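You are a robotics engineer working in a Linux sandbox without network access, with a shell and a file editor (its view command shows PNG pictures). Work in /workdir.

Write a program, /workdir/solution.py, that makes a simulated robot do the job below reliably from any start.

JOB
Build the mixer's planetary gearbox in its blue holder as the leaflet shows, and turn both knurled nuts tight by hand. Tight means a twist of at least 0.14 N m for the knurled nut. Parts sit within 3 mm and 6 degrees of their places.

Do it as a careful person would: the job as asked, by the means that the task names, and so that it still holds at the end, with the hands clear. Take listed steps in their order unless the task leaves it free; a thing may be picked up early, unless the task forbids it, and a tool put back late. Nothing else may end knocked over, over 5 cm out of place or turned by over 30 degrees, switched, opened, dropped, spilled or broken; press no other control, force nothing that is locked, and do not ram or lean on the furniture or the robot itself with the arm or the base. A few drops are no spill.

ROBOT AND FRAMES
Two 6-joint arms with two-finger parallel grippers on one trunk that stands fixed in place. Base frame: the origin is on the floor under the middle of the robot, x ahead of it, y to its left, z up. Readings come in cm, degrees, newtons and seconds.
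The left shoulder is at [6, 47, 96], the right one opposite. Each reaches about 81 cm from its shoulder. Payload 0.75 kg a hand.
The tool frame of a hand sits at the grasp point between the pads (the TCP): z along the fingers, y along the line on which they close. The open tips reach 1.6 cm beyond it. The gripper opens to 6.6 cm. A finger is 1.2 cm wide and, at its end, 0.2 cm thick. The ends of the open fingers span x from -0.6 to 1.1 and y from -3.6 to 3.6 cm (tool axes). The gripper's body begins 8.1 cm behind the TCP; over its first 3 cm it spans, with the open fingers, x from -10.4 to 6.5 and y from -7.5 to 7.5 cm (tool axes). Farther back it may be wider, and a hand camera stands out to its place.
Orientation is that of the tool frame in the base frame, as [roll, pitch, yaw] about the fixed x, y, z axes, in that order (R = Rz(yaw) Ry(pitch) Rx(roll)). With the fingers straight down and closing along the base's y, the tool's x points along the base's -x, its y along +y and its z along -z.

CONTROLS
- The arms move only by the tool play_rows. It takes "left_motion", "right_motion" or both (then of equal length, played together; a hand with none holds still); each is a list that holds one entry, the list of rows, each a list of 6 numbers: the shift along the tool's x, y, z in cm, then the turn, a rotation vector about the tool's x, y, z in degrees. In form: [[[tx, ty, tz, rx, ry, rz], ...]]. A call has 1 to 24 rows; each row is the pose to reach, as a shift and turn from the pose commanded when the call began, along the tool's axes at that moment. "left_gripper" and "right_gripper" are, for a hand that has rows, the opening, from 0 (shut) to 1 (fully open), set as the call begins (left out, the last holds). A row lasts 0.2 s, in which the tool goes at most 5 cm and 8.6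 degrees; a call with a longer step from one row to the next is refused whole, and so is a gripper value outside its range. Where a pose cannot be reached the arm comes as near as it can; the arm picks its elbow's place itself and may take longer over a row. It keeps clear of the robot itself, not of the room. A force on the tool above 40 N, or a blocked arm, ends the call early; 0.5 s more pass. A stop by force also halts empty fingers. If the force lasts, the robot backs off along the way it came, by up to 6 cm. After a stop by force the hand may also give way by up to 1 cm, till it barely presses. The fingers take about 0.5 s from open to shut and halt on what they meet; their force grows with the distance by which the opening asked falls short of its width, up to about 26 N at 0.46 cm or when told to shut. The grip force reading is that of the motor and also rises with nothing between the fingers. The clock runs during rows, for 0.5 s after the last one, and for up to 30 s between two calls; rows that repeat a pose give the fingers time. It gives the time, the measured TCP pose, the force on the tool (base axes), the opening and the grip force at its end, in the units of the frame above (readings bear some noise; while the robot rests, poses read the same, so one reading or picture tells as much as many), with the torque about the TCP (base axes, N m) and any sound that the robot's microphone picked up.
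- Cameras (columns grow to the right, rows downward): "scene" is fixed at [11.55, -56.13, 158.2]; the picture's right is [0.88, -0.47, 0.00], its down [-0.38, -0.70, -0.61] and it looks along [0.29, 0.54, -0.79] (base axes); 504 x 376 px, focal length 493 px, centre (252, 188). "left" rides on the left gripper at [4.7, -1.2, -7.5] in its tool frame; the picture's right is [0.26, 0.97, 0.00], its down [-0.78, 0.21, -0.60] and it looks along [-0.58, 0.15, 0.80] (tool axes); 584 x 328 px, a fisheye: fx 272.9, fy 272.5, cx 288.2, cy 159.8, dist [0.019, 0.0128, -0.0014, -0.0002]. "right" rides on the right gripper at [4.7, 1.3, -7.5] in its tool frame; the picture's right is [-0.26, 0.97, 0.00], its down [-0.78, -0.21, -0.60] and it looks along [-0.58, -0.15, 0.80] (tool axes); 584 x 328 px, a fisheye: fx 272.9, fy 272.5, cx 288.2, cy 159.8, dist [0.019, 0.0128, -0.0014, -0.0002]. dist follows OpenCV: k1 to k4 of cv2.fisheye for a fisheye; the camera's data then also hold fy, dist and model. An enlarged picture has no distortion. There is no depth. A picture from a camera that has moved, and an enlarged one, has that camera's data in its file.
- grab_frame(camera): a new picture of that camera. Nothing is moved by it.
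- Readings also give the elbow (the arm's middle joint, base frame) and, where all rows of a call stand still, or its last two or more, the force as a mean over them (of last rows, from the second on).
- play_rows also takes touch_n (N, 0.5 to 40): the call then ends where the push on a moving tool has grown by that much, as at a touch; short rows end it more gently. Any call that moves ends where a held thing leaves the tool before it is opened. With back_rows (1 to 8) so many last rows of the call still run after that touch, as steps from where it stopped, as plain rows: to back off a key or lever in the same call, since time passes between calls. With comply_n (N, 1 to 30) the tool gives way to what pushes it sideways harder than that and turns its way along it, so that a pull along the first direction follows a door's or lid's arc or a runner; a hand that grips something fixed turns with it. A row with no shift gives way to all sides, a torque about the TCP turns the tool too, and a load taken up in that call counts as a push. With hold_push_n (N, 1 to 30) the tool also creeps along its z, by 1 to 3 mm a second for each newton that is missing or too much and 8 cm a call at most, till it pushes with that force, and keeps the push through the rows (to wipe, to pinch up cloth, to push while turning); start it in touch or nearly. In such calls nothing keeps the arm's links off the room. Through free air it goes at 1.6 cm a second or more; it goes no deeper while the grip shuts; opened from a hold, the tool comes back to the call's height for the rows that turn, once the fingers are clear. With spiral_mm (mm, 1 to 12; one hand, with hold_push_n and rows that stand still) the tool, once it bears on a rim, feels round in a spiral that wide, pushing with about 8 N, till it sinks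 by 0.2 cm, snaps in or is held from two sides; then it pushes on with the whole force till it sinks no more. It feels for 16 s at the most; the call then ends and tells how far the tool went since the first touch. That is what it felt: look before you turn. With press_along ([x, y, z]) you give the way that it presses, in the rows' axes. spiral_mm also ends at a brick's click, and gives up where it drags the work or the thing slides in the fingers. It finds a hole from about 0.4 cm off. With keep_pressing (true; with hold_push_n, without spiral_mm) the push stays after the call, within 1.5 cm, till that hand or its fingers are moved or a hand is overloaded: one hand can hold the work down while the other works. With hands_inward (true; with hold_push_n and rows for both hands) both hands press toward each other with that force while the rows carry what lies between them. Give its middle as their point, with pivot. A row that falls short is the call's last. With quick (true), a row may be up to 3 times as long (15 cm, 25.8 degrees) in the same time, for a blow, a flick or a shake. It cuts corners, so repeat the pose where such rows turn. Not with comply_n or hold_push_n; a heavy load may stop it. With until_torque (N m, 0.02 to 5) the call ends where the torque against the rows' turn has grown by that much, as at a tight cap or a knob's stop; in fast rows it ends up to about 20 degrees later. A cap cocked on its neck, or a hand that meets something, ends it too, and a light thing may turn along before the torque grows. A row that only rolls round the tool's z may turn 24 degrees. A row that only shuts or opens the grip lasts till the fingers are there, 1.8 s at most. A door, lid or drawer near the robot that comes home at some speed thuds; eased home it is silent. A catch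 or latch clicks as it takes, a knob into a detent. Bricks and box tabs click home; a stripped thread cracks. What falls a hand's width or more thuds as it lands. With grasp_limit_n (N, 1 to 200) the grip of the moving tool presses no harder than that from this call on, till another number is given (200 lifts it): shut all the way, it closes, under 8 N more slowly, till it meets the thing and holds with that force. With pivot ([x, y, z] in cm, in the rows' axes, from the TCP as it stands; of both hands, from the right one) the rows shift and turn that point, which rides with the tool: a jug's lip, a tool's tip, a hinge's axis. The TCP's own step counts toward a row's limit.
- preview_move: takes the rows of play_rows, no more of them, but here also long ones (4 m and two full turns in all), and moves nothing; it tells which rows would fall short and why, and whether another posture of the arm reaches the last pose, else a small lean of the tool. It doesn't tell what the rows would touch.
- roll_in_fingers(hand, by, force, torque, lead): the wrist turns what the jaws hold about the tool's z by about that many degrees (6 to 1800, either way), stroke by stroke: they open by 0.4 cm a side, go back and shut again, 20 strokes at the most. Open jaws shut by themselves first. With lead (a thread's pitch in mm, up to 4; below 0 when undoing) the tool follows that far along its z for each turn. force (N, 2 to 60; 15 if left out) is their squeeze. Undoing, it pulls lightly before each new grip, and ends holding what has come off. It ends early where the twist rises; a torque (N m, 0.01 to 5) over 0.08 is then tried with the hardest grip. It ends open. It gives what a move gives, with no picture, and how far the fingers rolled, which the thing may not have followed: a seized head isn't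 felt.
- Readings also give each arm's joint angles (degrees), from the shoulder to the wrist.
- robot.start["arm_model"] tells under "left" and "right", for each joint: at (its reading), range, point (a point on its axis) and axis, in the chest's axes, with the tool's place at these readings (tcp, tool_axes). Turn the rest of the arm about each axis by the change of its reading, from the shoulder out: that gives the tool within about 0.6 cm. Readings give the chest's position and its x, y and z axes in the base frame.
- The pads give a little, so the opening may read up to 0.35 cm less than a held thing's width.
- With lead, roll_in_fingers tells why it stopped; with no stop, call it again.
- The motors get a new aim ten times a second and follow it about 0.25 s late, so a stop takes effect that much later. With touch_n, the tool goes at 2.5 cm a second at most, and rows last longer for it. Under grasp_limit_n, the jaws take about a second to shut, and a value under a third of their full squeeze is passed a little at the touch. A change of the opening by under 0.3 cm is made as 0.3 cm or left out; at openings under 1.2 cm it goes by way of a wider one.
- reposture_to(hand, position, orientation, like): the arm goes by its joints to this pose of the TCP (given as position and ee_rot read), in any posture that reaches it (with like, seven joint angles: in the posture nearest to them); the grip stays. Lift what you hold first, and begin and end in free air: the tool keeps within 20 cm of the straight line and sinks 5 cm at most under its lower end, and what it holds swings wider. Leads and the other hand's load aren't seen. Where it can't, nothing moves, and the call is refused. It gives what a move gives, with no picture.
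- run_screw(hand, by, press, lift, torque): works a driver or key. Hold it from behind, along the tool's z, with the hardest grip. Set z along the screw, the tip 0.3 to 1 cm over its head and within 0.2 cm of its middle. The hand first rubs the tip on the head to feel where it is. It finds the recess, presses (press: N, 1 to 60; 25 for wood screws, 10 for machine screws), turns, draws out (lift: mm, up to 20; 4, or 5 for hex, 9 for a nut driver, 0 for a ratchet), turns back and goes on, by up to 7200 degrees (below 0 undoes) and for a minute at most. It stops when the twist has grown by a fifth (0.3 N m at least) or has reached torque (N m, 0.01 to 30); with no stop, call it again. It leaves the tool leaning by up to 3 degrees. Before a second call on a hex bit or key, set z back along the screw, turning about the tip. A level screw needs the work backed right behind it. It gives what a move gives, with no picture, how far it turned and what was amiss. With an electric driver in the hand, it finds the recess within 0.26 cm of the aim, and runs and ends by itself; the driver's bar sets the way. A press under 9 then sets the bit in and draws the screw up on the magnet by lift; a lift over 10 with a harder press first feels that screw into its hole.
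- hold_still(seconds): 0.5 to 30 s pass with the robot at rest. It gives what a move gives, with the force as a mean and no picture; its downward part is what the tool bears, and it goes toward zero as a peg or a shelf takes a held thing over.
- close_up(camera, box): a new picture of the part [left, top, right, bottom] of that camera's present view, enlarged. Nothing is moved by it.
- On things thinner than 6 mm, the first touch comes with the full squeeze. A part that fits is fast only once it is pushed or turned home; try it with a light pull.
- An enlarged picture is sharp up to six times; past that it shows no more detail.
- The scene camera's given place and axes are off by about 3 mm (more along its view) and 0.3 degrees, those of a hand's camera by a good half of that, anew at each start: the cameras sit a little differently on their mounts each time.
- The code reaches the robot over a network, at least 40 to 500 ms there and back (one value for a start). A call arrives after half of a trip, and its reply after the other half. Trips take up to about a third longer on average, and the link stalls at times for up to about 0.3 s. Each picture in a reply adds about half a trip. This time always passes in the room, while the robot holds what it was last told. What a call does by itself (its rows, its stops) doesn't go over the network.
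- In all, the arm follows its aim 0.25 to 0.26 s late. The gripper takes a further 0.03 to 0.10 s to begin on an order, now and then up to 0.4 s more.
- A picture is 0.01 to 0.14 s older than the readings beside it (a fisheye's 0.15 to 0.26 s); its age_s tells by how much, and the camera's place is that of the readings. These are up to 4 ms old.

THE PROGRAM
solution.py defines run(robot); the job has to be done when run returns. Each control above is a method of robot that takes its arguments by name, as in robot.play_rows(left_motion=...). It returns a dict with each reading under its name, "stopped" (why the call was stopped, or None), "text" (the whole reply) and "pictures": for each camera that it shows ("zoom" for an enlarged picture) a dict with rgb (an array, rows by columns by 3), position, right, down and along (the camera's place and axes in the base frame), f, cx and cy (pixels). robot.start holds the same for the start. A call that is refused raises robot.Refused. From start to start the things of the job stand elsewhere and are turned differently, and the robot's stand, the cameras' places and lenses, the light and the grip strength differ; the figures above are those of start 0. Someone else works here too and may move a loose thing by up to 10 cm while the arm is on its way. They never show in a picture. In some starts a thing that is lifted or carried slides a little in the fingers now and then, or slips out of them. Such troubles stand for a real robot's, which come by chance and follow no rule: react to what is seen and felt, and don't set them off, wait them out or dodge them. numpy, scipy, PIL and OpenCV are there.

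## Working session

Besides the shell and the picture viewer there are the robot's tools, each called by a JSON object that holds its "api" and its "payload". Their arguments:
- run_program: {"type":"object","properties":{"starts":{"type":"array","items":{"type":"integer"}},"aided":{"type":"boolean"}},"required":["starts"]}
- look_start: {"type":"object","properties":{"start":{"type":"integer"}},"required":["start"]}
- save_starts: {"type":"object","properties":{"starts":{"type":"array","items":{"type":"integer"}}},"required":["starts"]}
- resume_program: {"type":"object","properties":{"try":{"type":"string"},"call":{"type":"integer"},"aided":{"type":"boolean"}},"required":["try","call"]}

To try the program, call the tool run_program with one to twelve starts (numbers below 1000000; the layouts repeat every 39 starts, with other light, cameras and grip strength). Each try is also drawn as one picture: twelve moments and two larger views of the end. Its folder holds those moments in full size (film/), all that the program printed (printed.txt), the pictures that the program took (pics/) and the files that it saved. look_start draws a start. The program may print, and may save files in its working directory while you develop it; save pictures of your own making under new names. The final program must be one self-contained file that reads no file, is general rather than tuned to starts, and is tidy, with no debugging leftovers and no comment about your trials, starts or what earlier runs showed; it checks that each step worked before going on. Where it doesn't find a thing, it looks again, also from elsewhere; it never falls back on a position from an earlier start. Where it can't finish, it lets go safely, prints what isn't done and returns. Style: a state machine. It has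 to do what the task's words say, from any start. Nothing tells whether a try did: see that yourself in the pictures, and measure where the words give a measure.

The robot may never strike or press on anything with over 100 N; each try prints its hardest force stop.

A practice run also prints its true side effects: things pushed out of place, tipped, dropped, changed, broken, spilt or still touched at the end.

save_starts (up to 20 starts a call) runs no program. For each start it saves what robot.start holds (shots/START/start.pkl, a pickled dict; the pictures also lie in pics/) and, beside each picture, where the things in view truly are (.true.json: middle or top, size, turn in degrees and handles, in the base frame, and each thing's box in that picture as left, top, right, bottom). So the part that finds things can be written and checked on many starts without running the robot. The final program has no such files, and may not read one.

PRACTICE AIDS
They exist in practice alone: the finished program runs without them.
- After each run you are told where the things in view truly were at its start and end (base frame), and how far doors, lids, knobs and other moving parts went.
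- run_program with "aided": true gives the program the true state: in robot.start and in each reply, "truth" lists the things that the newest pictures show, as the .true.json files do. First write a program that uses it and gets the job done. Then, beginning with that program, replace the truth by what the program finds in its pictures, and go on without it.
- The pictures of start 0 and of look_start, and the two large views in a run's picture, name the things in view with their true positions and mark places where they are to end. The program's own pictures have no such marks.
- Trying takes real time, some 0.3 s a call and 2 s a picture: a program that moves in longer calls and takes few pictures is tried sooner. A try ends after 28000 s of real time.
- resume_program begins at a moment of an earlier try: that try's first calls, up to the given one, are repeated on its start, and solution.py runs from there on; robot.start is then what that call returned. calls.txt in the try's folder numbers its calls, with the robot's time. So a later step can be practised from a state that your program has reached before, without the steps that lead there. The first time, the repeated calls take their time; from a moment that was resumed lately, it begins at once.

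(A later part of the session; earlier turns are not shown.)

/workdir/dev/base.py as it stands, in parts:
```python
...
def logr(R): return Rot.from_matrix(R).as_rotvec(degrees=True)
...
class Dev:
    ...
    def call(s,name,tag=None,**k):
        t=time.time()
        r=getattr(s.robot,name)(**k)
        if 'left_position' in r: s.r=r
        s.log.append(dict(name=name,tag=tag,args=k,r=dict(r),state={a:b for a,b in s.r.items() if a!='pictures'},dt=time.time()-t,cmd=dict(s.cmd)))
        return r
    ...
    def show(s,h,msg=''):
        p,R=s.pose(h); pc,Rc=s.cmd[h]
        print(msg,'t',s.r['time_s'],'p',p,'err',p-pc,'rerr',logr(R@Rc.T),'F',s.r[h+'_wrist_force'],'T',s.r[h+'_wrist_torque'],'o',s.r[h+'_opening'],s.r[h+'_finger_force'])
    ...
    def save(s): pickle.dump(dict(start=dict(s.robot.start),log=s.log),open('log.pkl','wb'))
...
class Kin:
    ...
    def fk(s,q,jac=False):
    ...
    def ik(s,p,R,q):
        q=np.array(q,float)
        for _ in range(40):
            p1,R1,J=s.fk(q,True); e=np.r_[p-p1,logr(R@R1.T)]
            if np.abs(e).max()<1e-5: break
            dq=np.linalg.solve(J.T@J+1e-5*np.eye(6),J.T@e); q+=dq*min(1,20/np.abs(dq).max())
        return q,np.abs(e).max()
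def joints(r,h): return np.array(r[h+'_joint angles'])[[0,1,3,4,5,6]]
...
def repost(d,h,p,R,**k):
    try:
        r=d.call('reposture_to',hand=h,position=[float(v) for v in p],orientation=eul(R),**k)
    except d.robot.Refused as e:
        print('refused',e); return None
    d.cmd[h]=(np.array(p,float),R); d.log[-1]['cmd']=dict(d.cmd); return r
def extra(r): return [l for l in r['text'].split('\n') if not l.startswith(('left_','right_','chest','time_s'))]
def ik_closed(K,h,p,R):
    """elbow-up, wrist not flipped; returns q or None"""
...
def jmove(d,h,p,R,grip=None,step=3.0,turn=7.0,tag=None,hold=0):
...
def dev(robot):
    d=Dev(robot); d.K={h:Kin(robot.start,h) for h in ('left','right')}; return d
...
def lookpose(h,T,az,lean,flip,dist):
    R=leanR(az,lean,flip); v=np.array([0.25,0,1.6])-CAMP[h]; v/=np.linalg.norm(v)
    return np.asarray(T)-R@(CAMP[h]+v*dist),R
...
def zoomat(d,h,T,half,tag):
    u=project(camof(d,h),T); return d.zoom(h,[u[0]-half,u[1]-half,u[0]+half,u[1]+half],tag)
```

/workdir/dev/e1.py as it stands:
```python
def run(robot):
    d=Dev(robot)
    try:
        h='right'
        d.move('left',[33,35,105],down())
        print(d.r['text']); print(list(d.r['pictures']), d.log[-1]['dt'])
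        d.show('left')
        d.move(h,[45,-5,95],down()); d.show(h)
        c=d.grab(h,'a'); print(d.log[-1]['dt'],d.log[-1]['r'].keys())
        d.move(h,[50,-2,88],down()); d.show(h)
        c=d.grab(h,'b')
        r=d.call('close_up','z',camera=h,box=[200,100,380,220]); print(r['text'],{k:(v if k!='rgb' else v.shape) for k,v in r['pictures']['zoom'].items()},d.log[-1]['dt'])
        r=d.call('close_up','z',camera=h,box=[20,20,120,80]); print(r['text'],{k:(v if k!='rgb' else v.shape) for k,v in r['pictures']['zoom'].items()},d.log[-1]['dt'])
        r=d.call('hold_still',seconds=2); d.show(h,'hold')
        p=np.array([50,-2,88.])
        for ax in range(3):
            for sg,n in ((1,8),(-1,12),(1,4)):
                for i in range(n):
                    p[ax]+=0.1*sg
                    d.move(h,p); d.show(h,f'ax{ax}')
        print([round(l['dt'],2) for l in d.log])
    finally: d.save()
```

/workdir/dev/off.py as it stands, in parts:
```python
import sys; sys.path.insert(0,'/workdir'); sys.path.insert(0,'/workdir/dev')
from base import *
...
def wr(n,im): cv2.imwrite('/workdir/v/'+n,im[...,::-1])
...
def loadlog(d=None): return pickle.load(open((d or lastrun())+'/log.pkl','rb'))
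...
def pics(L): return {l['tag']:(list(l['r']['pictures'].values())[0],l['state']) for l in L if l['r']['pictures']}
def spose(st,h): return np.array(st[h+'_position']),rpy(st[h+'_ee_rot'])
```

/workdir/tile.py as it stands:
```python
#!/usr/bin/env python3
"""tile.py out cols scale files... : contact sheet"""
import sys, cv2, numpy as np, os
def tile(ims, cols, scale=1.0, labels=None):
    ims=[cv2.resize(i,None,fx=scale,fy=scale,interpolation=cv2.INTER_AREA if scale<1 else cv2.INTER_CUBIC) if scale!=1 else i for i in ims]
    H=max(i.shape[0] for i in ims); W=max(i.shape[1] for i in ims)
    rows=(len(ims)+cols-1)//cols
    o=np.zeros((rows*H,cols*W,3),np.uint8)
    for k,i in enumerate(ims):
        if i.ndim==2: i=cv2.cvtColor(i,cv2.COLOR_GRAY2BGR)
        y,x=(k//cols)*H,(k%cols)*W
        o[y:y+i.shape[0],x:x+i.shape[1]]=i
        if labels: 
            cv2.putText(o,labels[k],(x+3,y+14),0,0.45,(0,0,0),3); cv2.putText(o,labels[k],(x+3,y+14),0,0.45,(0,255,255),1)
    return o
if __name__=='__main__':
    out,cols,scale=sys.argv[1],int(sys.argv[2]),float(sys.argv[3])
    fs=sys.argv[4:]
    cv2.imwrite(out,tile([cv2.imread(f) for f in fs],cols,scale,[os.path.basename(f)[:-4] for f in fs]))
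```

View /workdir/v/a.png

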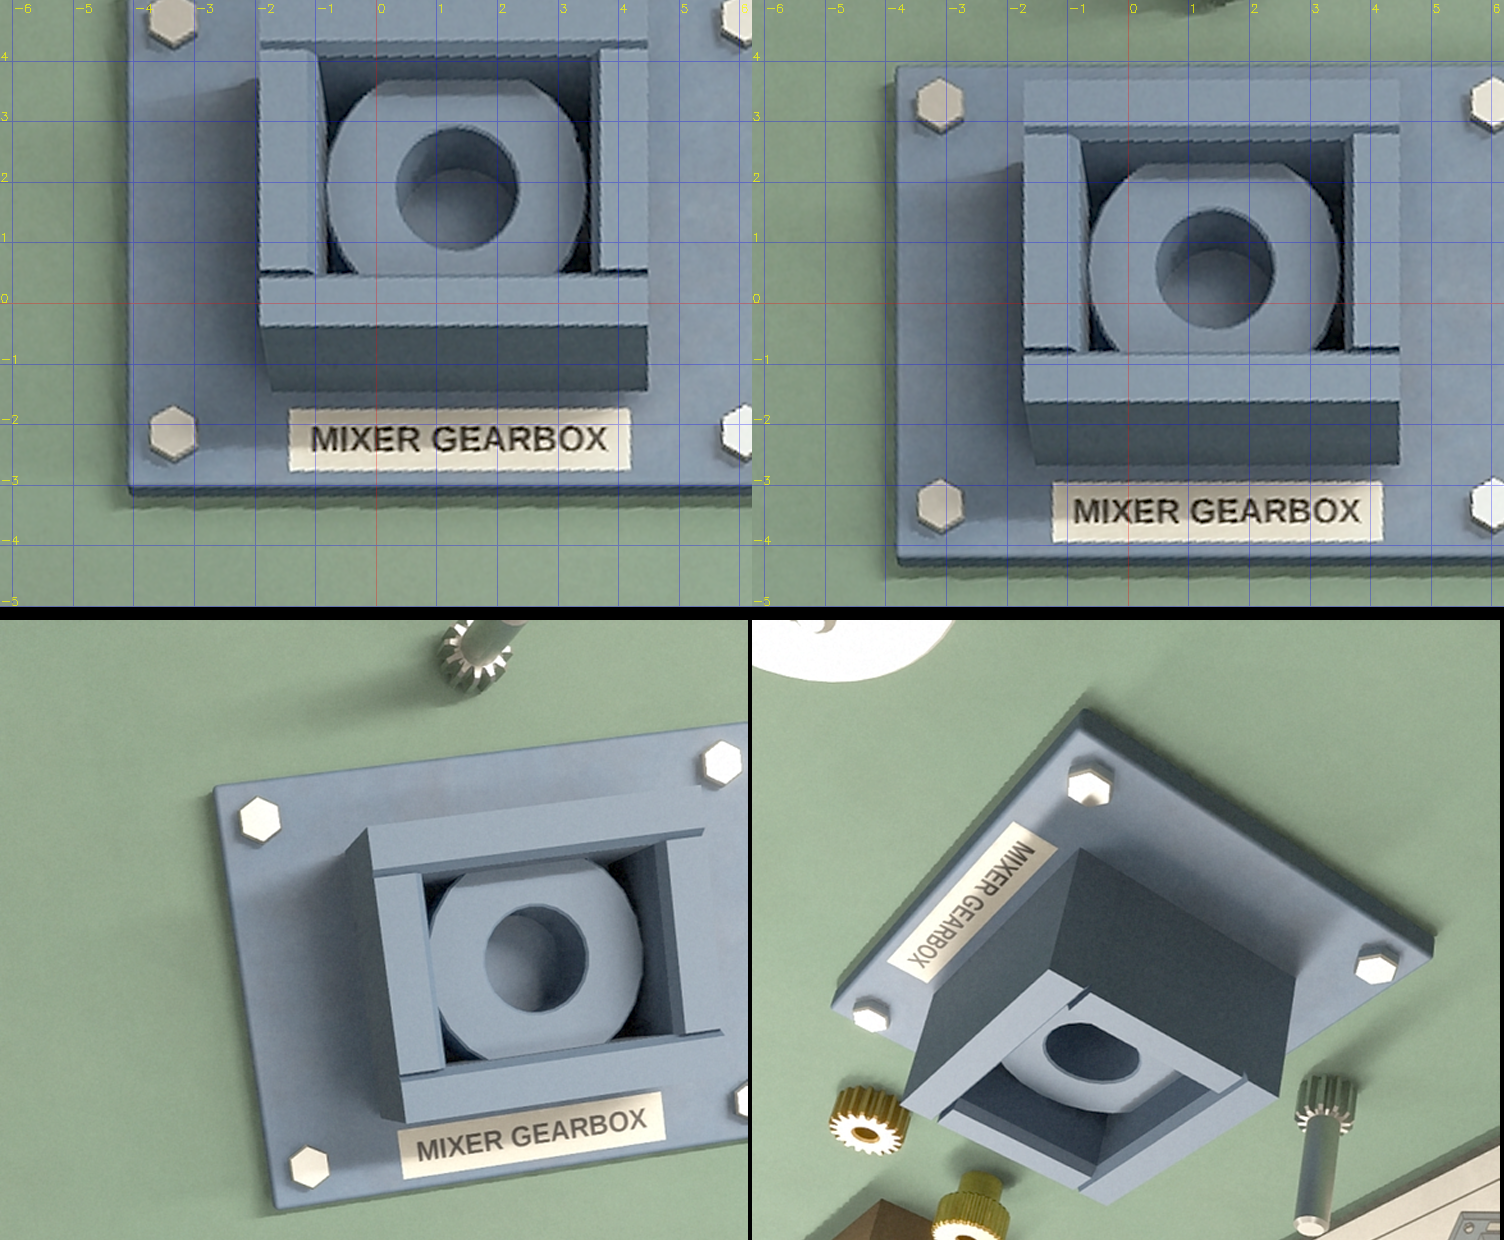

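```bash
cd /workdir; mkdir -p src; cat > src/a_geom.py <<'E'
import enum
import itertools
from dataclasses import dataclass, field

import cv2
import numpy as np
from scipy.spatial import ConvexHull
from scipy.spatial.transform import Rotation

# ----------------------------------------------------------------------------------------------
# Frames. Lengths are in cm, angles in degrees, poses are 4 x 4 matrices.
# ----------------------------------------------------------------------------------------------

RAD = np.pi / 180
UP = np.array([0.0, 0.0, 1.0])


def turn(vector):
    return cv2.Rodrigues(np.asarray(vector, float) * RAD)[0]


def turn_of(matrix):
    return Rotation.from_matrix(matrix).as_rotvec(degrees=True)


def pose(position=(0, 0, 0), rotation=None, yaw=0.0):
    result = np.eye(4)
    result[:3, :3] = turn(UP * yaw) if rotation is None else rotation
    result[:3, 3] = position
    return result


def inverse(frame):
    return pose(-frame[:3, :3].T @ frame[:3, 3], frame[:3, :3].T)


def carry(frame, points):
    return np.asarray(points, float) @ frame[:3, :3].T + frame[:3, 3]


def nudge(step, pivot):
    """The motion that turns by step[3:] about the pivot and shifts by step[:3]."""
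    rotation = turn(step[3:])
    return pose(pivot - rotation @ pivot + step[:3], rotation)


def shifted(frame, shift):
    return pose(frame[:3, 3] + shift, frame[:3, :3])


def gap(target, frame):
    """Shift and turn, in base axes, that lead from a frame to the target."""
    return np.r_[target[:3, 3] - frame[:3, 3], turn_of(target[:3, :3] @ frame[:3, :3].T)]


def yaw_of(frame):
    return np.arctan2(frame[1, 0] - frame[0, 1], frame[0, 0] + frame[1, 1]) / RAD


def tilt_of(frame):
    return np.arccos(np.clip(frame[2, 2], -1, 1)) / RAD


def wrap(angle, period=360.0):
    return (angle + period / 2) % period - period / 2


def heading(angle):
    return np.stack([np.cos(angle * RAD), np.sin(angle * RAD), np.zeros_like(angle)], -1)


def length(vector):
    return np.linalg.norm(vector, axis=-1)


def unit(vector):
    return vector / (length(vector)[..., None] + 1e-12)


E
cat > src/b_shape.py <<'E'
# ----------------------------------------------------------------------------------------------
# Shapes: edges to look for, and solids that hide them or stand in the way.
# ----------------------------------------------------------------------------------------------


class Shape:
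    def __init__(self, spacing=0.12):
        self.spacing = spacing
        self.points = np.zeros((0, 3))
        self.tangents = np.zeros((0, 3))
        self.barrels = []
        self.tubes = []
        self.hulls = []

    def add(self, points, tangents):
        self.points = np.vstack([self.points, points])
        self.tangents = np.vstack([self.tangents, np.broadcast_to(tangents, np.shape(points))])
        return self

    def line(self, start, end):
        start, end = np.array(start, float), np.array(end, float)
        count = max(1, round(length(end - start) / self.spacing))
        along = (np.arange(count)[:, None] + 0.5) / count
        return self.add(start + along * (end - start), unit(end - start))

    def outline(self, corners, z):
        for start, end in zip(corners, np.roll(corners, 1, axis=0)):
            self.line([*start[:2], z], [*end[:2], z])
        return self

    def circle(self, radius, z, at=(0, 0), angles=None):
        if angles is None:
            count = max(12, round(2 * np.pi * radius / self.spacing))
            angles = (np.arange(count) + 0.5) * 360 / count
        return self.add(heading(angles) * radius + [*at, z], heading(angles + 90))

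    def barrel(self, radius, low, high, at=(0, 0)):
        """The two sides of an upright cylinder, wherever it is seen from."""
        count = max(2, round((high - low) / self.spacing))
        heights = low + (np.arange(count) + 0.5) / count * (high - low)
        self.barrels.append((np.array([*at, 0.0]), radius, heights))
        return self

    def tube(self, radius, low, high, bore=0.0, at=(0, 0)):
        self.tubes.append((*at, radius, bore, low, high))
        return self

    def hull(self, corners):
        self.hulls.append(np.unique(ConvexHull(corners).equations.round(6), axis=0))
        return self

    def box(self, xs, ys, zs):
        return self.hull(np.array(list(itertools.product(xs, ys, zs)), float))

    def edges(self, eye):
        """Edge points and their directions, for an eye given in the shape's frame."""
        points, tangents = [self.points], [self.tangents]
        for centre, radius, heights in self.barrels:
            towards = eye[:2] - centre[:2]
            if length(towards) > radius + 0.5:
                middle = np.arctan2(towards[1], towards[0]) / RAD
                half = np.arccos(radius / length(towards)) / RAD
                for side in (middle - half, middle + half):
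                    points.append(centre + heading(side) * radius + heights[:, None] * UP)
                    tangents.append(np.tile(UP, (len(heights), 1)))
        return np.vstack(points), np.vstack(tangents)

    def hides(self, points, eye, grow):
        """Which points, in the shape's frame, lie behind its solids grown by so much."""
        rays = eye - points
        rays[np.abs(rays) < 1e-9] = 1e-9
        hidden = np.zeros(len(points), bool)
        for x, y, radius, bore, low, high in self.tubes:
            ends = (np.array([[low - grow], [high + grow]]) - points[:, 2]) / rays[:, 2]
            first, last = np.maximum(ends.min(0), 0), np.minimum(ends.max(0), 1)
            start, slope = points[:, :2] - (x, y), rays[:, :2]
            nearest = np.clip(-(start * slope).sum(1) / (slope ** 2).sum(1), first, last)
            least, at_first, at_last = (
                length(start + slope * t[:, None]) for t in (nearest, first, last))
            hidden |= ((first < last) & (least < radius + grow)
                       & (np.maximum(at_first, at_last) > bore - grow * (bore > 0)))
        for planes in self.hulls:
            rate = rays @ planes[:, :3].T + 1e-12
            cross = (grow - planes[:, 3] - points @ planes[:, :3].T) / rate
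            first = np.where(rate < 0, cross, 0).max(1, initial=0)
            last = np.where(rate > 0, cross, 1).min(1, initial=1)
            hidden |= first < last
        return hidden

    def distance(self, points):
        """About how far points, in the shape's frame, are from its solids."""
        nearest = np.full(len(points), 99.0)
        for x, y, radius, bore, low, high in self.tubes:
            out = length(points[:, :2] - (x, y))
            across = np.maximum(out - radius, bore - out) if bore else out - radius
            upright = np.maximum(low - points[:, 2], points[:, 2] - high)
            outside = np.hypot(np.maximum(across, 0), np.maximum(upright, 0))
            nearest = np.minimum(nearest, outside + np.minimum(np.maximum(across, upright), 0))
        for planes in self.hulls:
            nearest = np.minimum(nearest, (points @ planes[:, :3].T + planes[:, 3]).max(1))
        return nearest


E
cat > src/c_view.py <<'E'
# ----------------------------------------------------------------------------------------------
# Pictures, and fitting shapes to their edges.
# ----------------------------------------------------------------------------------------------


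def camera_frame(picture):
    axes = np.stack([picture["right"], picture["down"], picture["along"]], 1)
    return pose(picture["position"], Rotation.from_matrix(axes).as_matrix())


class View:
    """A picture with its lens and the camera's best known pose."""

    def __init__(self, picture, frame=None):
        self.rgb = np.asarray(picture["rgb"])
        self.frame = camera_frame(picture) if frame is None else frame
        self.focal = np.array([picture["f"], picture.get("fy", picture["f"])])
        self.centre = np.array([picture["cx"], picture["cy"]]) - 0.5
        self.fisheye = picture["dist"] if picture.get("model") == "fisheye" else None
        self.size = np.array(self.rgb.shape[1::-1])
        self.blockers = []
        self.smooth = cv2.GaussianBlur(self.rgb.astype(np.float32), (0, 0), 0.8)

    @property
    def eye(self):
        return self.frame[:3, 3]

    def project(self, points):
        local = (np.asarray(points, float) - self.eye) @ self.frame[:3, :3]
        if self.fisheye is None:
            return local[..., :2] / np.maximum(local[..., 2:], 1e-3) * self.focal + self.centre
        out = length(local[..., :2])[..., None] + 1e-9
        angle = np.arctan2(out, local[..., 2:])
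        bent = angle * np.polyval([*self.fisheye[::-1], 1], angle ** 2)
        return local[..., :2] / out * bent * self.focal + self.centre

    def rays(self, pixels):
        flat = (np.asarray(pixels, float) - self.centre) / self.focal
        if self.fisheye is not None:
            bent = angle = length(flat)[..., None] + 1e-9
            for _ in range(6):
                angle = bent / np.polyval([*self.fisheye[::-1], 1], angle ** 2)
            flat = flat / bent * np.tan(np.minimum(angle, 1.5))
        return unit(np.concatenate([flat, np.ones_like(flat[..., :1])], -1)) @ self.frame[:3, :3].T

    def on_level(self, pixels, z):
        rays = self.rays(pixels)
        return self.eye + rays * ((z - self.eye[2]) / np.minimum(rays[..., 2:], -1e-3))

    def inside(self, pixels, margin=0):
        return ((pixels >= margin) & (pixels <= self.size - 1 - margin)).all(-1)

    def scale(self, point):
        """Pixels to the cm at a point."""
        across = unit(np.cross(point - self.eye, self.frame[:3, 1]))
        return length(self.project(point + 0.1 * across) - self.project(point)) * 10

    def sample(self, pixels, image=None):
        pixels = np.asarray(pixels, np.float32)
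        return cv2.remap(self.smooth if image is None else image, pixels[..., 0], pixels[..., 1],
                         cv2.INTER_LINEAR, borderMode=cv2.BORDER_REPLICATE)

    def sees(self, points, others=()):
        """Which points are in the picture and behind nothing."""
        seen = self.inside(self.project(points), 3)
        for shape, frame, grow in [*others, *self.blockers]:
            back = inverse(frame)
            seen[seen] = ~shape.hides(carry(back, points[seen]), carry(back, self.eye), grow)
        return seen

    def edges(self, bodies, others=()):
        """Points of the bodies' visible edges, their pixels, and the edges' normals there."""
        points, tangents = [], []
        for shape, frame in bodies:
            local, along = shape.edges(carry(inverse(frame), self.eye))
            points.append(carry(frame, local))
            tangents.append(along @ frame[:3, :3].T)
        points, tangents = np.vstack(points), np.vstack(tangents)
        seen = self.sees(points, [(*body, -0.012) for body in bodies] + list(others))
        seen &= np.abs((unit(points - self.eye) * tangents).sum(1)) < 0.97
        points, tangents = points[seen], tangents[seen]
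        pixels = self.project(points)
        along = unit(self.project(points + 0.01 * tangents) - pixels)
        return points, pixels, along[:, ::-1] * (1, -1)

    def steps_across(self, pixels, normals, reach):
        """Where the colour steps along each normal within so many pixels, and how clearly."""
        offsets = np.arange(-reach - 2.0, reach + 2.5)
        sideways = normals[:, ::-1] * (1, -1)
        middle = pixels[:, None] + normals[:, None] * offsets[:, None]
        left, centre, right = (self.sample(middle + k * sideways[:, None]) for k in (-1.5, 0, 1.5))
        profile = (left + centre + right) / 3
        slope = length(profile[:, 2:] - profile[:, :-2]) / 2
        drift = length(right - left)[:, 2:-2] / 3
        before, here, after = slope[:, :-2], slope[:, 1:-1], slope[:, 2:]
        peak = (here > before) & (here >= after) & self.inside(middle[:, 2:-2], 2)
        place = offsets[2:-2] + 0.5 * (before - after) / np.minimum(before - 2 * here + after, -1e-6)
        clarity = here ** 2 / (here ** 2 + 25 + 4 * drift ** 2)
        return np.where(peak, place, 0), np.where(peak, clarity, 0)

    def best_shift(self, bodies, reach, others=(), grain=0.06):
        """The shift in pixels, within reach (cm), that lays the bodies' edges on the picture's."""
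        points, pixels, normals = self.edges(bodies, others)
        if len(points) < 8:
            return np.zeros(2), 0.0
        scale = self.scale(points.mean(0))
        shrink = max(1.0, grain * scale)
        span = int(np.ceil(reach * scale / shrink))
        small = cv2.resize(cv2.GaussianBlur(self.smooth, (0, 0), 0.6 * shrink), None,
                           fx=1 / shrink, fy=1 / shrink, interpolation=cv2.INTER_LINEAR)
        across, down = (cv2.Sobel(small, cv2.CV_32F, 1 - k, k) / 8 for k in (0, 1))
        xx, yy, xy = (across ** 2).sum(2), (down ** 2).sum(2), (across * down).sum(2)
        field = np.stack([xx - yy, 2 * xy]) / (xx + yy + 20)
        field = np.pad(field, ((0, 0), (span + 1, span + 1), (span + 1, span + 1)))
        cells = np.round((pixels + 0.5) / shrink + 0.5).astype(int)
        cells = np.clip(cells, 0, np.array(small.shape[1::-1]) + 1)
        doubled = np.stack([normals[:, 0] ** 2 - normals[:, 1] ** 2, 2 * normals.prod(1)], 1)
        score = np.zeros((2 * span + 1,) * 2, np.float32)
        for (x, y), (a, b) in zip(cells, doubled.astype(np.float32)):
            window = field[:, y:y + 2 * span + 1, x:x + 2 * span + 1]
            score += a * window[0] + b * window[1]
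        y, x = np.unravel_index(score.argmax(), score.shape)
        return (np.array([x, y]) - span) * shrink, float(score.max() / len(cells))


@dataclass
class Fit:
    motion: np.ndarray
    spread: np.ndarray
    match: float
    count: int


def spread_of(shift, angle):
    """Covariance of a pose from its standard deviations of shift and of turn."""
    return np.diag(np.r_[np.broadcast_to(shift, 3), np.broadcast_to(angle, 3)] ** 2 + 1e-10)


def pixel_rates(view, points, pivot):
    """How the points' pixels follow a nudge about the pivot."""
    pixels = view.project(points)
    by_shift = np.stack([view.project(points + 0.01 * axis) - pixels for axis in np.eye(3)], 2) * 100
    by_turn = np.cross((points - pivot)[:, None], by_shift) * RAD
    return np.concatenate([by_shift, by_turn], 2)


def fit(views, bodies, pivot, spread, others=(), search=0.0, reach=0.2, grain=0.06):
    """Move the bodies as one, within the given spread, till their edges lie on the pictures'."""
    stiffness = np.linalg.inv(spread)
    step = np.zeros(6)

    def moved():
        return [(shape, nudge(step, pivot) @ frame) for shape, frame in bodies]

    if search:
        shift, _ = views[0].best_shift(bodies, search, others, grain)
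        points = views[0].edges(bodies, others)[0]
        if len(points):
            rates = pixel_rates(views[0], points, pivot).reshape(-1, 6)
            weight = 10 / len(points)
            step = np.linalg.solve(weight * rates.T @ rates + stiffness,
                                   weight * rates.T @ np.tile(shift, len(points)))
    information, matches = stiffness, np.zeros(0)
    for width in (reach, reach / 2, reach / 4):
        found = []
        for view in views:
            points, pixels, normals = view.edges(moved(), others)
            if len(points) >= 6:
                window = max(3, int(round(width * view.scale(points.mean(0)))))
                rates = np.einsum("nk,nkj->nj", normals, pixel_rates(view, points, pivot + step[:3]))
                found.append((rates, window, *view.steps_across(pixels, normals, window)))
        change = np.zeros(6)
        for share in (0.5, 0.5, 0.35, 0.35, 0.25, 0.25, 0.2):
            information, pull, matches = stiffness.copy(), -stiffness @ (step + change), [np.zeros(0)]
            for rates, window, places, clarity in found:
                blur = max(0.8, share * window)
                misses = places - (rates @ change)[:, None]
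                likely = clarity * np.exp(-0.5 * (misses / blur) ** 2)
                likely /= likely.sum(1, keepdims=True) + 0.2
                trust = 1 / (4 * blur ** 2)
                information += trust * (rates.T * likely.sum(1)) @ rates
                pull += trust * rates.T @ (likely * misses).sum(1)
                matches.append((clarity * (np.abs(misses) < 1.5)).max(1))
            change += np.linalg.solve(information, pull)
            matches = np.concatenate(matches)
        step = np.r_[step[:3] + change[:3], turn_of(turn(change[3:]) @ turn(step[3:]))]
    match = float(matches.mean()) if len(matches) else 0.0
    return Fit(nudge(step, pivot), np.linalg.inv(information), match, len(matches))


E
cat > dev/lib.py <<'E'
import sys,glob,pickle,json,os; sys.path.insert(0,'/workdir'); sys.path.insert(0,'/workdir/dev')
from off import *
for _f in sorted(glob.glob('/workdir/src/*.py')): exec(compile(open(_f).read(),_f,'exec'))
def draw(view,bodies,others=(),z=1.0,col=(255,0,0),im=None,gamma=.8):
    if im is None:
        im=cv2.resize((255*(view.rgb/255.)**gamma).astype(np.uint8),None,fx=z,fy=z,interpolation=cv2.INTER_CUBIC)
    _,px,_=view.edges(bodies,others)
    for u in (px+.5)*z-.5: cv2.circle(im,tuple(np.round(u*16).astype(int)),12,col,-1,cv2.LINE_AA,4)
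    return im
def shapefit(build,par,free,obs,prior,rounds=4,verbose=True):
    """obs: list of [view, frame]; fits the free parameters of build(par) and each frame"""
    par=dict(par)
    for it in range(rounds):
        sh=build(par); n=len(free); A=np.eye(n)*4; b=np.zeros(n); ms=[]
        sp=sh.spacing
        for o in obs:
            v,T=o
            f=fit([v],[(sh,T)],T[:3,3],prior,reach=.15 if it<2 else .08); o[1]=T=f.motion@T; ms.append(f.match)
            eye=carry(inverse(T),v.eye); L,_=sh.edges(eye); pts,px,nr=v.edges([(sh,T)])
            if len(pts)<10: continue
            from scipy.spatial import cKDTree
            idx=cKDTree(carry(T,L)).query(pts)[1]
            Jp=np.zeros((len(pts),n))
            for k,name in enumerate(free):
                for e in (1e-4,-1e-4):
                    L2,_=build({**par,name:par[name]+e}).edges(eye)
                    if len(L2)==len(L): Jp[:,k]=((v.project(carry(T,L2[idx]))-px)*nr).sum(1)/e; break
            Jc=np.einsum('nk,nkj->nj',nr,pixel_rates(v,pts,T[:3,3]))
            w=int(max(3,(.1 if it<rounds-3 else .04)*v.scale(T[:3,3])))
            pl,cl=v.steps_across(px,nr,w); lk=cl*np.exp(-.5*(pl/(w/2.5))**2); lk/=lk.sum(1,keepdims=True)+.2
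            W=lk.sum(1); r=(lk*pl).sum(1)
            C=(Jc.T*W)@Jc+np.linalg.inv(prior)*4; B=(Jp.T*W)@Jc
            A+=(Jp.T*W)@Jp-B@np.linalg.solve(C,B.T); b+=Jp.T@r-B@np.linalg.solve(C,Jc.T@r)
        dp=np.linalg.solve(A,b)
        for k,name in enumerate(free): par[name]+=dp[k]
    if verbose: print(' '.join(f'{k}={par[k]:.3f}' for k in free),'match %.2f'%np.mean(ms))
    return par
E
cat > /tmp/h.py <<'E'
exec(open('/workdir/dev/lib.py').read())
def rect(x,y,cx=0): return np.array([[x,y],[-x,y],[-x,-y],[x,-y]])+[cx,0]
def holder(p):
    s=Shape(.2)
    s.box((-p['px'],p['px']),(-p['py'],p['py']),(0,p['pz']))
    s.outline(rect(p['px'],p['py']),p['pz']-.02)
    s.outline(rect(p['bx'],p['by']),p['bz']).outline(rect(p['bx'],p['by']),p['pz'])
    for c in rect(p['bx'],p['by']): s.line([*c,p['pz']],[*c,p['bz']])
    for k in (-1,1):
        s.box((k*p['ix'],k*p['bx']),(-p['by'],p['by']),(0,p['bz'])).box((-p['bx'],p['bx']),(k*p['iy'],k*p['by']),(0,p['bz']))
        s.line([k*p['ix'],-p['by'],p['bz']],[k*p['ix'],p['by'],p['bz']]).line([-1.7,k*p['iy'],p['bz']],[1.7,k*p['iy'],p['bz']])
    s.outline(rect(p['lx'],p['ly'],p['lc']),p['lz'])
    for c in rect(p['sx'],p['sy']):
        s.outline(heading(np.arange(6)*60.)[:,:2]*p['sr']+c,p['sz']).tube(p['sr']*.85,0,p['sz'],at=c)
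    s.circle(p['hr'],p['hz'])
    return s
par=dict(px=4.2,py=5.4,pz=.6,bx=2.7,by=3.1,bz=3.4,ix=1.93,iy=2.33,lx=.5,ly=2.8,lc=-3.45,lz=.62,sx=3.4,sy=4.7,sz=.95,sr=.46,hr=1.,hz=2.)
D=loadlog('runs/008_start1'); P=pics(D['log'])
v=View(P['sc_holder'][0]); T=pose([45.7,-4.35,74])
f=fit([v],[(holder(par),T)],T[:3,3],spread_of([1,1,.001],[.01,.01,1]),search=1); T=f.motion@T; print(T,f.match)
obs=[]; keys=[k for k in P if k[-1]!='f' and k[0] in 'lr']
for k in keys:
    v=View(P[k][0]); best=None
    for a in (0,-3,3):
        T0=nudge(np.r_[0,0,0,unit(T[:3,3]-v.eye)*a],v.eye)@T
        f=fit([v],[(holder(par),T0)],v.eye,spread_of(1.5,3),search=4,reach=.6,grain=.15)
        f2=fit([v],[(holder(par),f.motion@T0)],v.eye,spread_of(1.5,3),reach=.3)
        if best is None or f2.match>best[0]: best=(f2.match,f2.motion@f.motion@T0)
    obs.append([v,best[1]])
good=obs
par=shapefit(holder,par,[k for k in par if k not in('sy','pz')],good,spread_of(2,3),8)
pickle.dump((par,T,{k:o[1] for k,o in zip(keys,obs)}),open('/tmp/h.pkl','wb'))
ms=[fit([v],[(holder(par),t)],v.eye,spread_of(1.5,3),reach=.1).match for v,t in obs]; print(np.round(ms,2))
wr('a.png',tile([draw(obs[i][0],[(holder(par),obs[i][1])]) for i in (3,14,22,34,*np.argsort(ms)[[0,3]])],3,.85))
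E
time python3 /tmp/h.py
```

```text
[[ 1.    -0.002  0.    45.717]
 [ 0.002  1.    -0.    -4.364]
 [-0.     0.     1.    74.   ]
 [ 0.     0.     0.     1.   ]] 0.6515524055128201
px=4.173 py=5.459 bx=2.653 by=3.101 bz=3.619 ix=1.895 iy=2.345 lx=0.502 ly=2.802 lc=-3.456 lz=0.664 sx=3.400 sz=0.900 sr=0.424 hr=1.002 hz=2.378 match 0.80
[0.5  0.83 0.86 0.9  0.87 0.82 0.63 0.82 0.9  0.81 0.8  0.83 0.82 0.83 0.82 0.79 0.84 0.89 0.9  0.87 0.9  0.88 0.87 0.81 0.83 0.81 0.82 0.85 0.86 0.6  0.85 0.83 0.81 0.79 0.82 0.86 0.84 0.84 0.8
 0.59 0.81 0.55 0.76 0.65]
real	0m24.119s
user	0m23.679s
sys	0m0.402s
```

View /workdir/v/a.png

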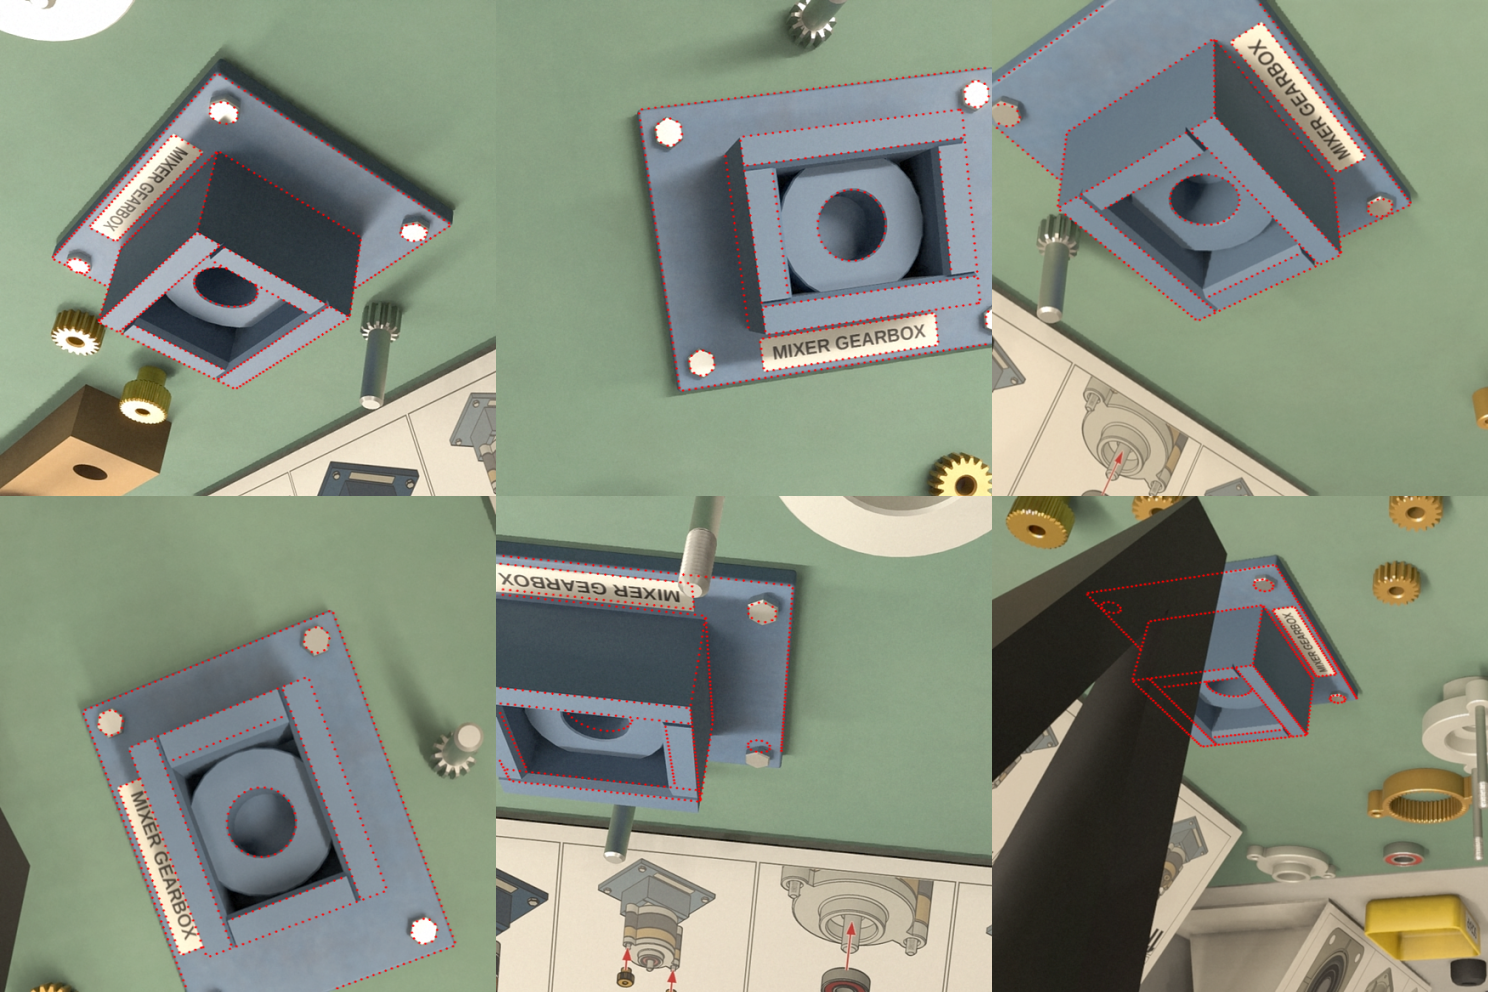

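```bash
cd /workdir; cat > /tmp/k.py <<'E'
exec(open('/workdir/dev/lib.py').read())
from scipy.optimize import least_squares
par,T,O=pickle.load(open('/tmp/h.pkl','rb'))
D=loadlog('runs/008_start1'); P=pics(D['log'])
T=pose(T[:3,3])
for h in ('left','right'):
    K=Kin(D['start'],h)
    ks=[k for k in O if k.startswith(h) and k not in('left0','left6','right17','right19')]
    rows=[]
    for k in ks:
        c,st=P[k]; Cn=camera_frame(c); Ct=T@inverse(O[k])@Cn
        tool=pose(*spose(st,h)); q,_=K.ik(tool[:3,3],tool[:3,:3],joints(st,h))
        X=inverse(tool)@Cn
        rows.append((q,X,Ct,tool,Cn))
    print(h,'cam in tool',np.mean([r[1][:3,3] for r in rows],0),np.std([r[1][:3,3] for r in rows],0))
    def grav(q):
        p,R,J=K.fk(q,True)
        # torque shapes: unit mass at the hand, unit mass at elbow
        a=np.radians(q[1]+11.23); b=np.radians(q[1]+q[2])
        Jh=J[:3]+np.cross(J[3:].T,-10*R[:,2]).T*RAD
        g=-Jh[2]/RAD/50
        return g,np.sin(a)
    def model(x,q,X,mode):
        dq=x[:6].copy()
        g,e=grav(q)
        if mode>=2: dq+=x[12:18]*g; dq[1]+=x[18]*e
        if mode>=3: dq+=x[19:25]*(q-K.at)/57.3
        M=pose(*K.fk(q+dq))@X
        if mode>=1: M=M@pose(x[6:9],turn(x[9:12]))
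        return M
    for mode in (-1,0,1,2,3):
        def res(x):
            r=[]
            for q,X,Ct,tool,Cn in rows:
                M=model(x,q,X,mode)
                r.append(gap(Ct,M)*[10,10,10,4,4,4])
            return np.r_[np.concatenate(r),x*.05,x[6:12]*[3,3,3,2,2,2]]
        x=least_squares(res,np.zeros(25),loss='soft_l1').x if mode>=0 else np.zeros(25)
        r=res(x)[:6*len(rows)].reshape(-1,6)/[10,10,10,4,4,4]
        print(mode,'rms',np.sqrt((r**2).mean(0)),'\n    ',x[:[6,12,19,25][max(mode,0)]].round(2))
        if mode==2: R2=r
    print(np.c_[R2,[r[0] for r in rows]].round(2)[::2])
E
python3 /tmp/k.py
```

```text
left cam in tool [ 4.725 -1.255 -7.498] [0.043 0.028 0.019]
-1 rms [1.483 1.088 0.516 0.699 3.041 1.694] 
     [0. 0. 0. 0. 0. 0.]
0 rms [0.286 0.369 0.302 0.723 0.835 0.737] 
     [-2.43  0.46 -1.85  2.99  3.69 -1.87]
1 rms [0.271 0.4   0.288 0.724 0.83  0.726] 
     [-2.4   0.44 -1.89  2.96  3.73 -1.83 -0.1   0.05  0.08 -0.01  0.05  0.06]
2 rms [0.287 0.35  0.274 0.674 0.814 0.643] 
     [-2.38 -3.51  3.31  2.84  3.1  -1.81 -0.1   0.    0.17  0.01  0.1   0.1  -0.    6.7  -8.75  5.87 14.9  -0.11 -4.45]
3 rms [0.292 0.353 0.237 0.684 0.777 0.667] 
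     [ -2.35  -8.41   5.71   2.8    3.24  -1.75  -0.12   0.14  -0.     0.     0.05   0.07  -0.     9.82 -12.56   0.58  18.38  -0.12   0.55  -0.71  -6.38  -0.4   -0.53   0.67   0.05]
[[  -0.06   -0.06   -0.46    0.59   -1.76    0.65   61.56   36.39   61.58   -6.75   74.05   39.24]
 [   0.7    -0.18    0.21    0.48    0.56   -1.08   44.41   17.96  105.3    19.66   34.44  -39.09]
 [   0.2     0.61   -0.14   -0.29   -0.01   -1.55   64.66   36.55   69.54  -15.01   62.21   52.98]
 [   0.17    0.01    0.05   -0.83   -0.08   -0.24   49.56   16.47  110.76   12.76   22.68  -20.04]
 [   0.46    0.5     0.13   -0.55    0.38   -0.78   84.52    5.67  131.26  -55.76   34.56   98.64]
 [   0.37   -0.74    0.52    0.5     1.11   -0.79   47.32   29.17   84.4    15.6    30.85  156.31]
 [   0.03   -0.01    0.02   -0.78    0.04   -0.1    57.53   31.32   70.52  -22.63   52.96 -136.58]
 [  -0.11   -0.34   -0.15    0.45    0.04   -0.46   45.16   44.96   54.67   18.36   59.12  138.81]
 [   0.09    0.01   -0.08    0.02   -0.1    -0.32   54.87   23.26   99.11  -12.32   47.8  -132.43]
 [   0.08    0.37   -0.     -1.04    0.36   -0.22   54.16   -0.17  116.64  -11.87   32.18 -159.82]]
right cam in tool [ 4.7    1.248 -7.669] [0.134 0.038 0.027]
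-1 rms [0.385 0.74  0.293 0.842 3.636 3.414] 
     [0. 0. 0. 0. 0. 0.]
0 rms [0.095 0.267 0.1   0.251 0.297 0.398] 
     [ 1.16  0.31  0.11 -2.54 -2.7  -1.42]
1 rms [0.089 0.256 0.101 0.255 0.228 0.369] 
     [ 1.18  0.13  0.13 -2.58 -2.59 -1.38  0.09 -0.03  0.16 -0.11 -0.14 -0.12]
2 rms [0.096 0.25  0.101 0.254 0.167 0.342] 
     [ 1.16  0.45 -0.94 -2.49 -2.42 -1.39  0.08 -0.08  0.19 -0.09 -0.15 -0.13 -0.   -0.68  1.9   5.15 -2.25  0.01  0.39]
3 rms [0.107 0.231 0.095 0.247 0.17  0.304] 
     [ 1.21 -0.09  2.63 -2.5  -3.74 -1.47  0.08  0.01 -0.02 -0.11 -0.15 -0.13 -0.    1.46 -3.51  1.21 -1.96 -0.07 -1.5  -0.46 -0.62 -1.22 -0.21 -1.16 -0.1 ]
[[  0.17  -0.51   0.19   0.     0.11  -0.67  43.15  15.49 104.05  11.46  42.81 -30.81]
 [  0.01   0.39  -0.13  -0.1   -0.11  -0.6   48.91  16.88  95.98   1.78  53.97  -8.48]
 [  0.12  -0.37  -0.15  -0.08   0.3    0.48  65.26  22.1   96.87 -23.65  46.67  60.33]
 [ -0.13   0.11  -0.11  -0.01  -0.11   0.02  60.13   8.52 114.92 -11.18  43.52  34.14]
 [ -0.05   0.01   0.08   0.2    0.01  -0.16  24.81  12.67 108.9   17.65  52.24 -72.13]
 [  0.    -0.13  -0.12   0.04  -0.3    0.06  46.89  20.47  99.6    5.84  48.06 -25.76]
 [  0.1    0.33   0.11  -0.46  -0.14   0.4   36.27  28.84  82.2   33.29  46.84 118.74]
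 [ -0.02   0.02   0.02  -0.     0.18  -0.21  44.64  23.45  87.67   6.77  37.27 168.31]
 [ -0.04  -0.06   0.01   0.15  -0.27   0.23  41.29  35.75  69.29  19.72  54.91 132.97]
 [ -0.11  -0.02   0.01  -0.01  -0.14   0.16  48.2   31.73  79.51  11.83  41.3  156.41]]
```

```bash
cd /workdir; cat > /tmp/k.py <<'E'
exec(open('/workdir/dev/lib.py').read())
par,T,O=pickle.load(open('/tmp/h.pkl','rb'))
D=loadlog('runs/008_start1'); L=D['log']
T=pose(T[:3,3])
for h in ('left','right'):
    K=Kin(D['start'],h); rows=[]; prev=None; last=None
    for l in L:
        if l['name']=='play_rows' and h+'_motion' in l['args']: prev=last; last=joints(l['state'],h); cmd=l['cmd'][h]
        k=l['tag']
        if k in O and k.startswith(h) and k not in('left0','left6','right17','right19'):
            c=l['r']['pictures']['zoom']; st=l['state']; Cn=camera_frame(c); Ct=T@inverse(O[k])@Cn
            tool=pose(*spose(st,h)); q,_=K.ik(tool[:3,3],tool[:3,:3],joints(st,h))
            tt=Ct@inverse(Cn)@tool; qt,_=K.ik(tt[:3,3],tt[:3,:3],q); qc,_=K.ik(*cmd,q)
            rows.append((qt-q,np.sign(q-prev),qc-q))
    E=np.array([r[0] for r in rows]); S=np.array([r[1] for r in rows]); C=np.array([r[2] for r in rows])
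    print(h)
    for j in range(6):
        print(j,'true-read: moving+ %.2f±%.2f moving- %.2f±%.2f'%(E[S[:,j]>0,j].mean(),E[S[:,j]>0,j].std(),E[S[:,j]<0,j].mean(),E[S[:,j]<0,j].std()),' cmd-read: + %.2f±%.2f - %.2f±%.2f'%(C[S[:,j]>0,j].mean(),C[S[:,j]>0,j].std(),C[S[:,j]<0,j].mean(),C[S[:,j]<0,j].std()))
    print(np.c_[E,S].round(1)[:20:2])
E
python3 /tmp/k.py
```

```text
left
0 true-read: moving+ -2.94±0.41 moving- -2.29±0.43  cmd-read: + -0.06±0.22 - -0.12±0.12
1 true-read: moving+ 0.31±0.83 moving- 0.82±0.90  cmd-read: + 0.58±0.20 - -1.04±0.47
2 true-read: moving+ -2.57±1.59 moving- -1.70±1.52  cmd-read: + 0.36±0.38 - -0.84±0.38
3 true-read: moving+ 2.34±1.08 moving- 3.88±0.70  cmd-read: + 0.12±0.36 - -0.04±0.22
4 true-read: moving+ 2.80±0.41 moving- 4.39±1.75  cmd-read: + 0.47±0.26 - -0.34±0.30
5 true-read: moving+ -2.67±1.25 moving- -1.55±1.22  cmd-read: + 0.21±0.43 - -0.30±0.23
[[-1.9  0.7 -1.8  0.9  2.7 -0.3 -1.   1.  -1.   1.   1.  -1. ]
 [-2.6  1.6 -4.4  2.2  6.3 -2.2  1.  -1.   1.   1.  -1.   1. ]
 [-3.  -0.1 -0.8  3.5  2.3 -3.9  1.   1.  -1.  -1.   1.   1. ]
 [-2.6  0.4 -2.   4.2  4.1 -3.3 -1.  -1.   1.  -1.  -1.   1. ]
 [-3.9 -1.1 -0.1  3.   1.1 -3.2  1.  -1.   1.  -1.  -1.   1. ]
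 [-2.4  2.1 -6.   2.8  8.1 -1.8 -1.  -1.   1.   1.  -1.  -1. ]
 [-2.5  0.5 -1.7  3.7  2.8 -1.8  1.  -1.   1.  -1.  -1.  -1. ]
 [-2.2  1.5 -3.5  2.3  4.7 -1.9 -1.  -1.   1.   1.  -1.   1. ]
 [-2.5 -0.1 -0.9  3.   2.8 -2.2 -1.  -1.   1.  -1.  -1.  -1. ]
 [-3.3  0.2 -1.2  5.2  3.1 -4.1  1.  -1.   1.  -1.  -1.  -1. ]]
right
0 true-read: moving+ 1.03±0.39 moving- 1.42±0.27  cmd-read: + 0.08±0.16 - -0.07±0.19
1 true-read: moving+ 0.04±0.18 moving- 0.52±0.27  cmd-read: + 0.32±0.20 - -0.95±0.44
2 true-read: moving+ -0.24±0.44 moving- 0.51±0.29  cmd-read: + 0.53±0.38 - -0.47±0.29
3 true-read: moving+ -3.06±0.75 moving- -2.37±0.34  cmd-read: + 0.53±0.26 - -0.01±0.45
4 true-read: moving+ -2.98±0.35 moving- -2.50±0.51  cmd-read: + 0.16±0.33 - -0.48±0.42
5 true-read: moving+ -1.74±0.69 moving- -0.70±0.76  cmd-read: + 0.06±0.45 - -0.17±0.43
[[ 0.7 -0.2  0.5 -2.8 -2.7 -1.1  1.   1.  -1.   1.  -1.  -1. ]
 [ 1.7  0.9 -0.6 -3.4 -2.7  0.2 -1.  -1.   1.   1.  -1.  -1. ]
 [ 0.7  0.2  0.5 -2.  -3.1 -2.3  1.   1.  -1.  -1.   1.   1. ]
 [ 1.6  0.7 -0.1 -3.1 -2.8 -0.5  1.  -1.  -1.  -1.   1.   1. ]
 [ 1.4 -0.   0.4 -2.5 -3.1 -1.2 -1.   1.  -1.  -1.   1.  -1. ]
 [ 1.3  0.2  0.6 -3.1 -3.5 -1.1 -1.   1.  -1.   1.   1.  -1. ]
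 [ 1.3  0.9 -1.2 -3.6 -1.6 -1.  -1.  -1.   1.   1.  -1.  -1. ]
 [ 1.1  0.3  0.2 -2.1 -2.6 -1.6  1.  -1.   1.  -1.  -1.   1. ]
 [ 1.   0.1  0.5 -2.4 -2.9 -2.1 -1.   1.  -1.   1.   1.   1. ]
 [ 1.1  0.1  0.5 -2.2 -2.9 -2.  -1.   1.  -1.   1.  -1.   1. ]]
```

```bash
cd /workdir; cat > dev/e4.py <<'E'
def run(robot):
    d=dev(robot)
    try:
        park={'left':[25,50,105],'right':[25,-55,105]}
        jmove(d,'left',park['left'],down())
        h='right'; K=d.K[h]
        H=np.array([45.7,-4.35,76.5])
        r=repost(d,h,[35,-20,104],down()); 
        if r: print(extra(r)); d.show(h,'repost')
        p,R=lookpose(h,H,45,33,True,17)
        jmove(d,h,p,R); q0=ik_closed(K,h,p,R); print(p,q0)
        def goq(qs,tag,**k):
            p0,R0=d.cmd[h]; T=[K.fk(q) for q in qs]; d.cmd[h]=T[-1]
            d.call('play_rows',**{h+'_motion':[[[*map(float,R0.T@(pp-p0)),*map(float,logr(R0.T@RR))] for pp,RR in T]]},**k)
            if tag: zoomat(d,h,H,105,tag); d.log[-1]['q']=np.array(qs[-1])
        goq([q0-1.5],None); goq([q0],'s')
        for j in range(6):
            st=[.1,.2,.25,.3,.3,.3][j]; q=q0.copy()
            for i,sg in enumerate([1]*5+[-1]*14+[1]*9):
                q[j]+=sg*st; goq([q.copy()],f'j{j}_{i}')
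        rng=np.random.default_rng(0)
        for i in range(16):
            b=np.array([1.2,2,2,2,2,2])*[1,1,-1,1,1,1]; q=q0+(rng.normal(0,.15,6) if i>=6 else 0)
            goq([q-b*.5,q-b,q-b,q-b]+[q-b*t for t in (.75,.5,.3,.15,.05,0)],f'rep_{i}')
        d.call('hold_still',seconds=10); zoomat(d,h,H,105,'rep_wait'); d.log[-1]['q']=q
    finally: d.save()
E
cat dev/base.py dev/e4.py > solution.py
```

```text
(no output)
```

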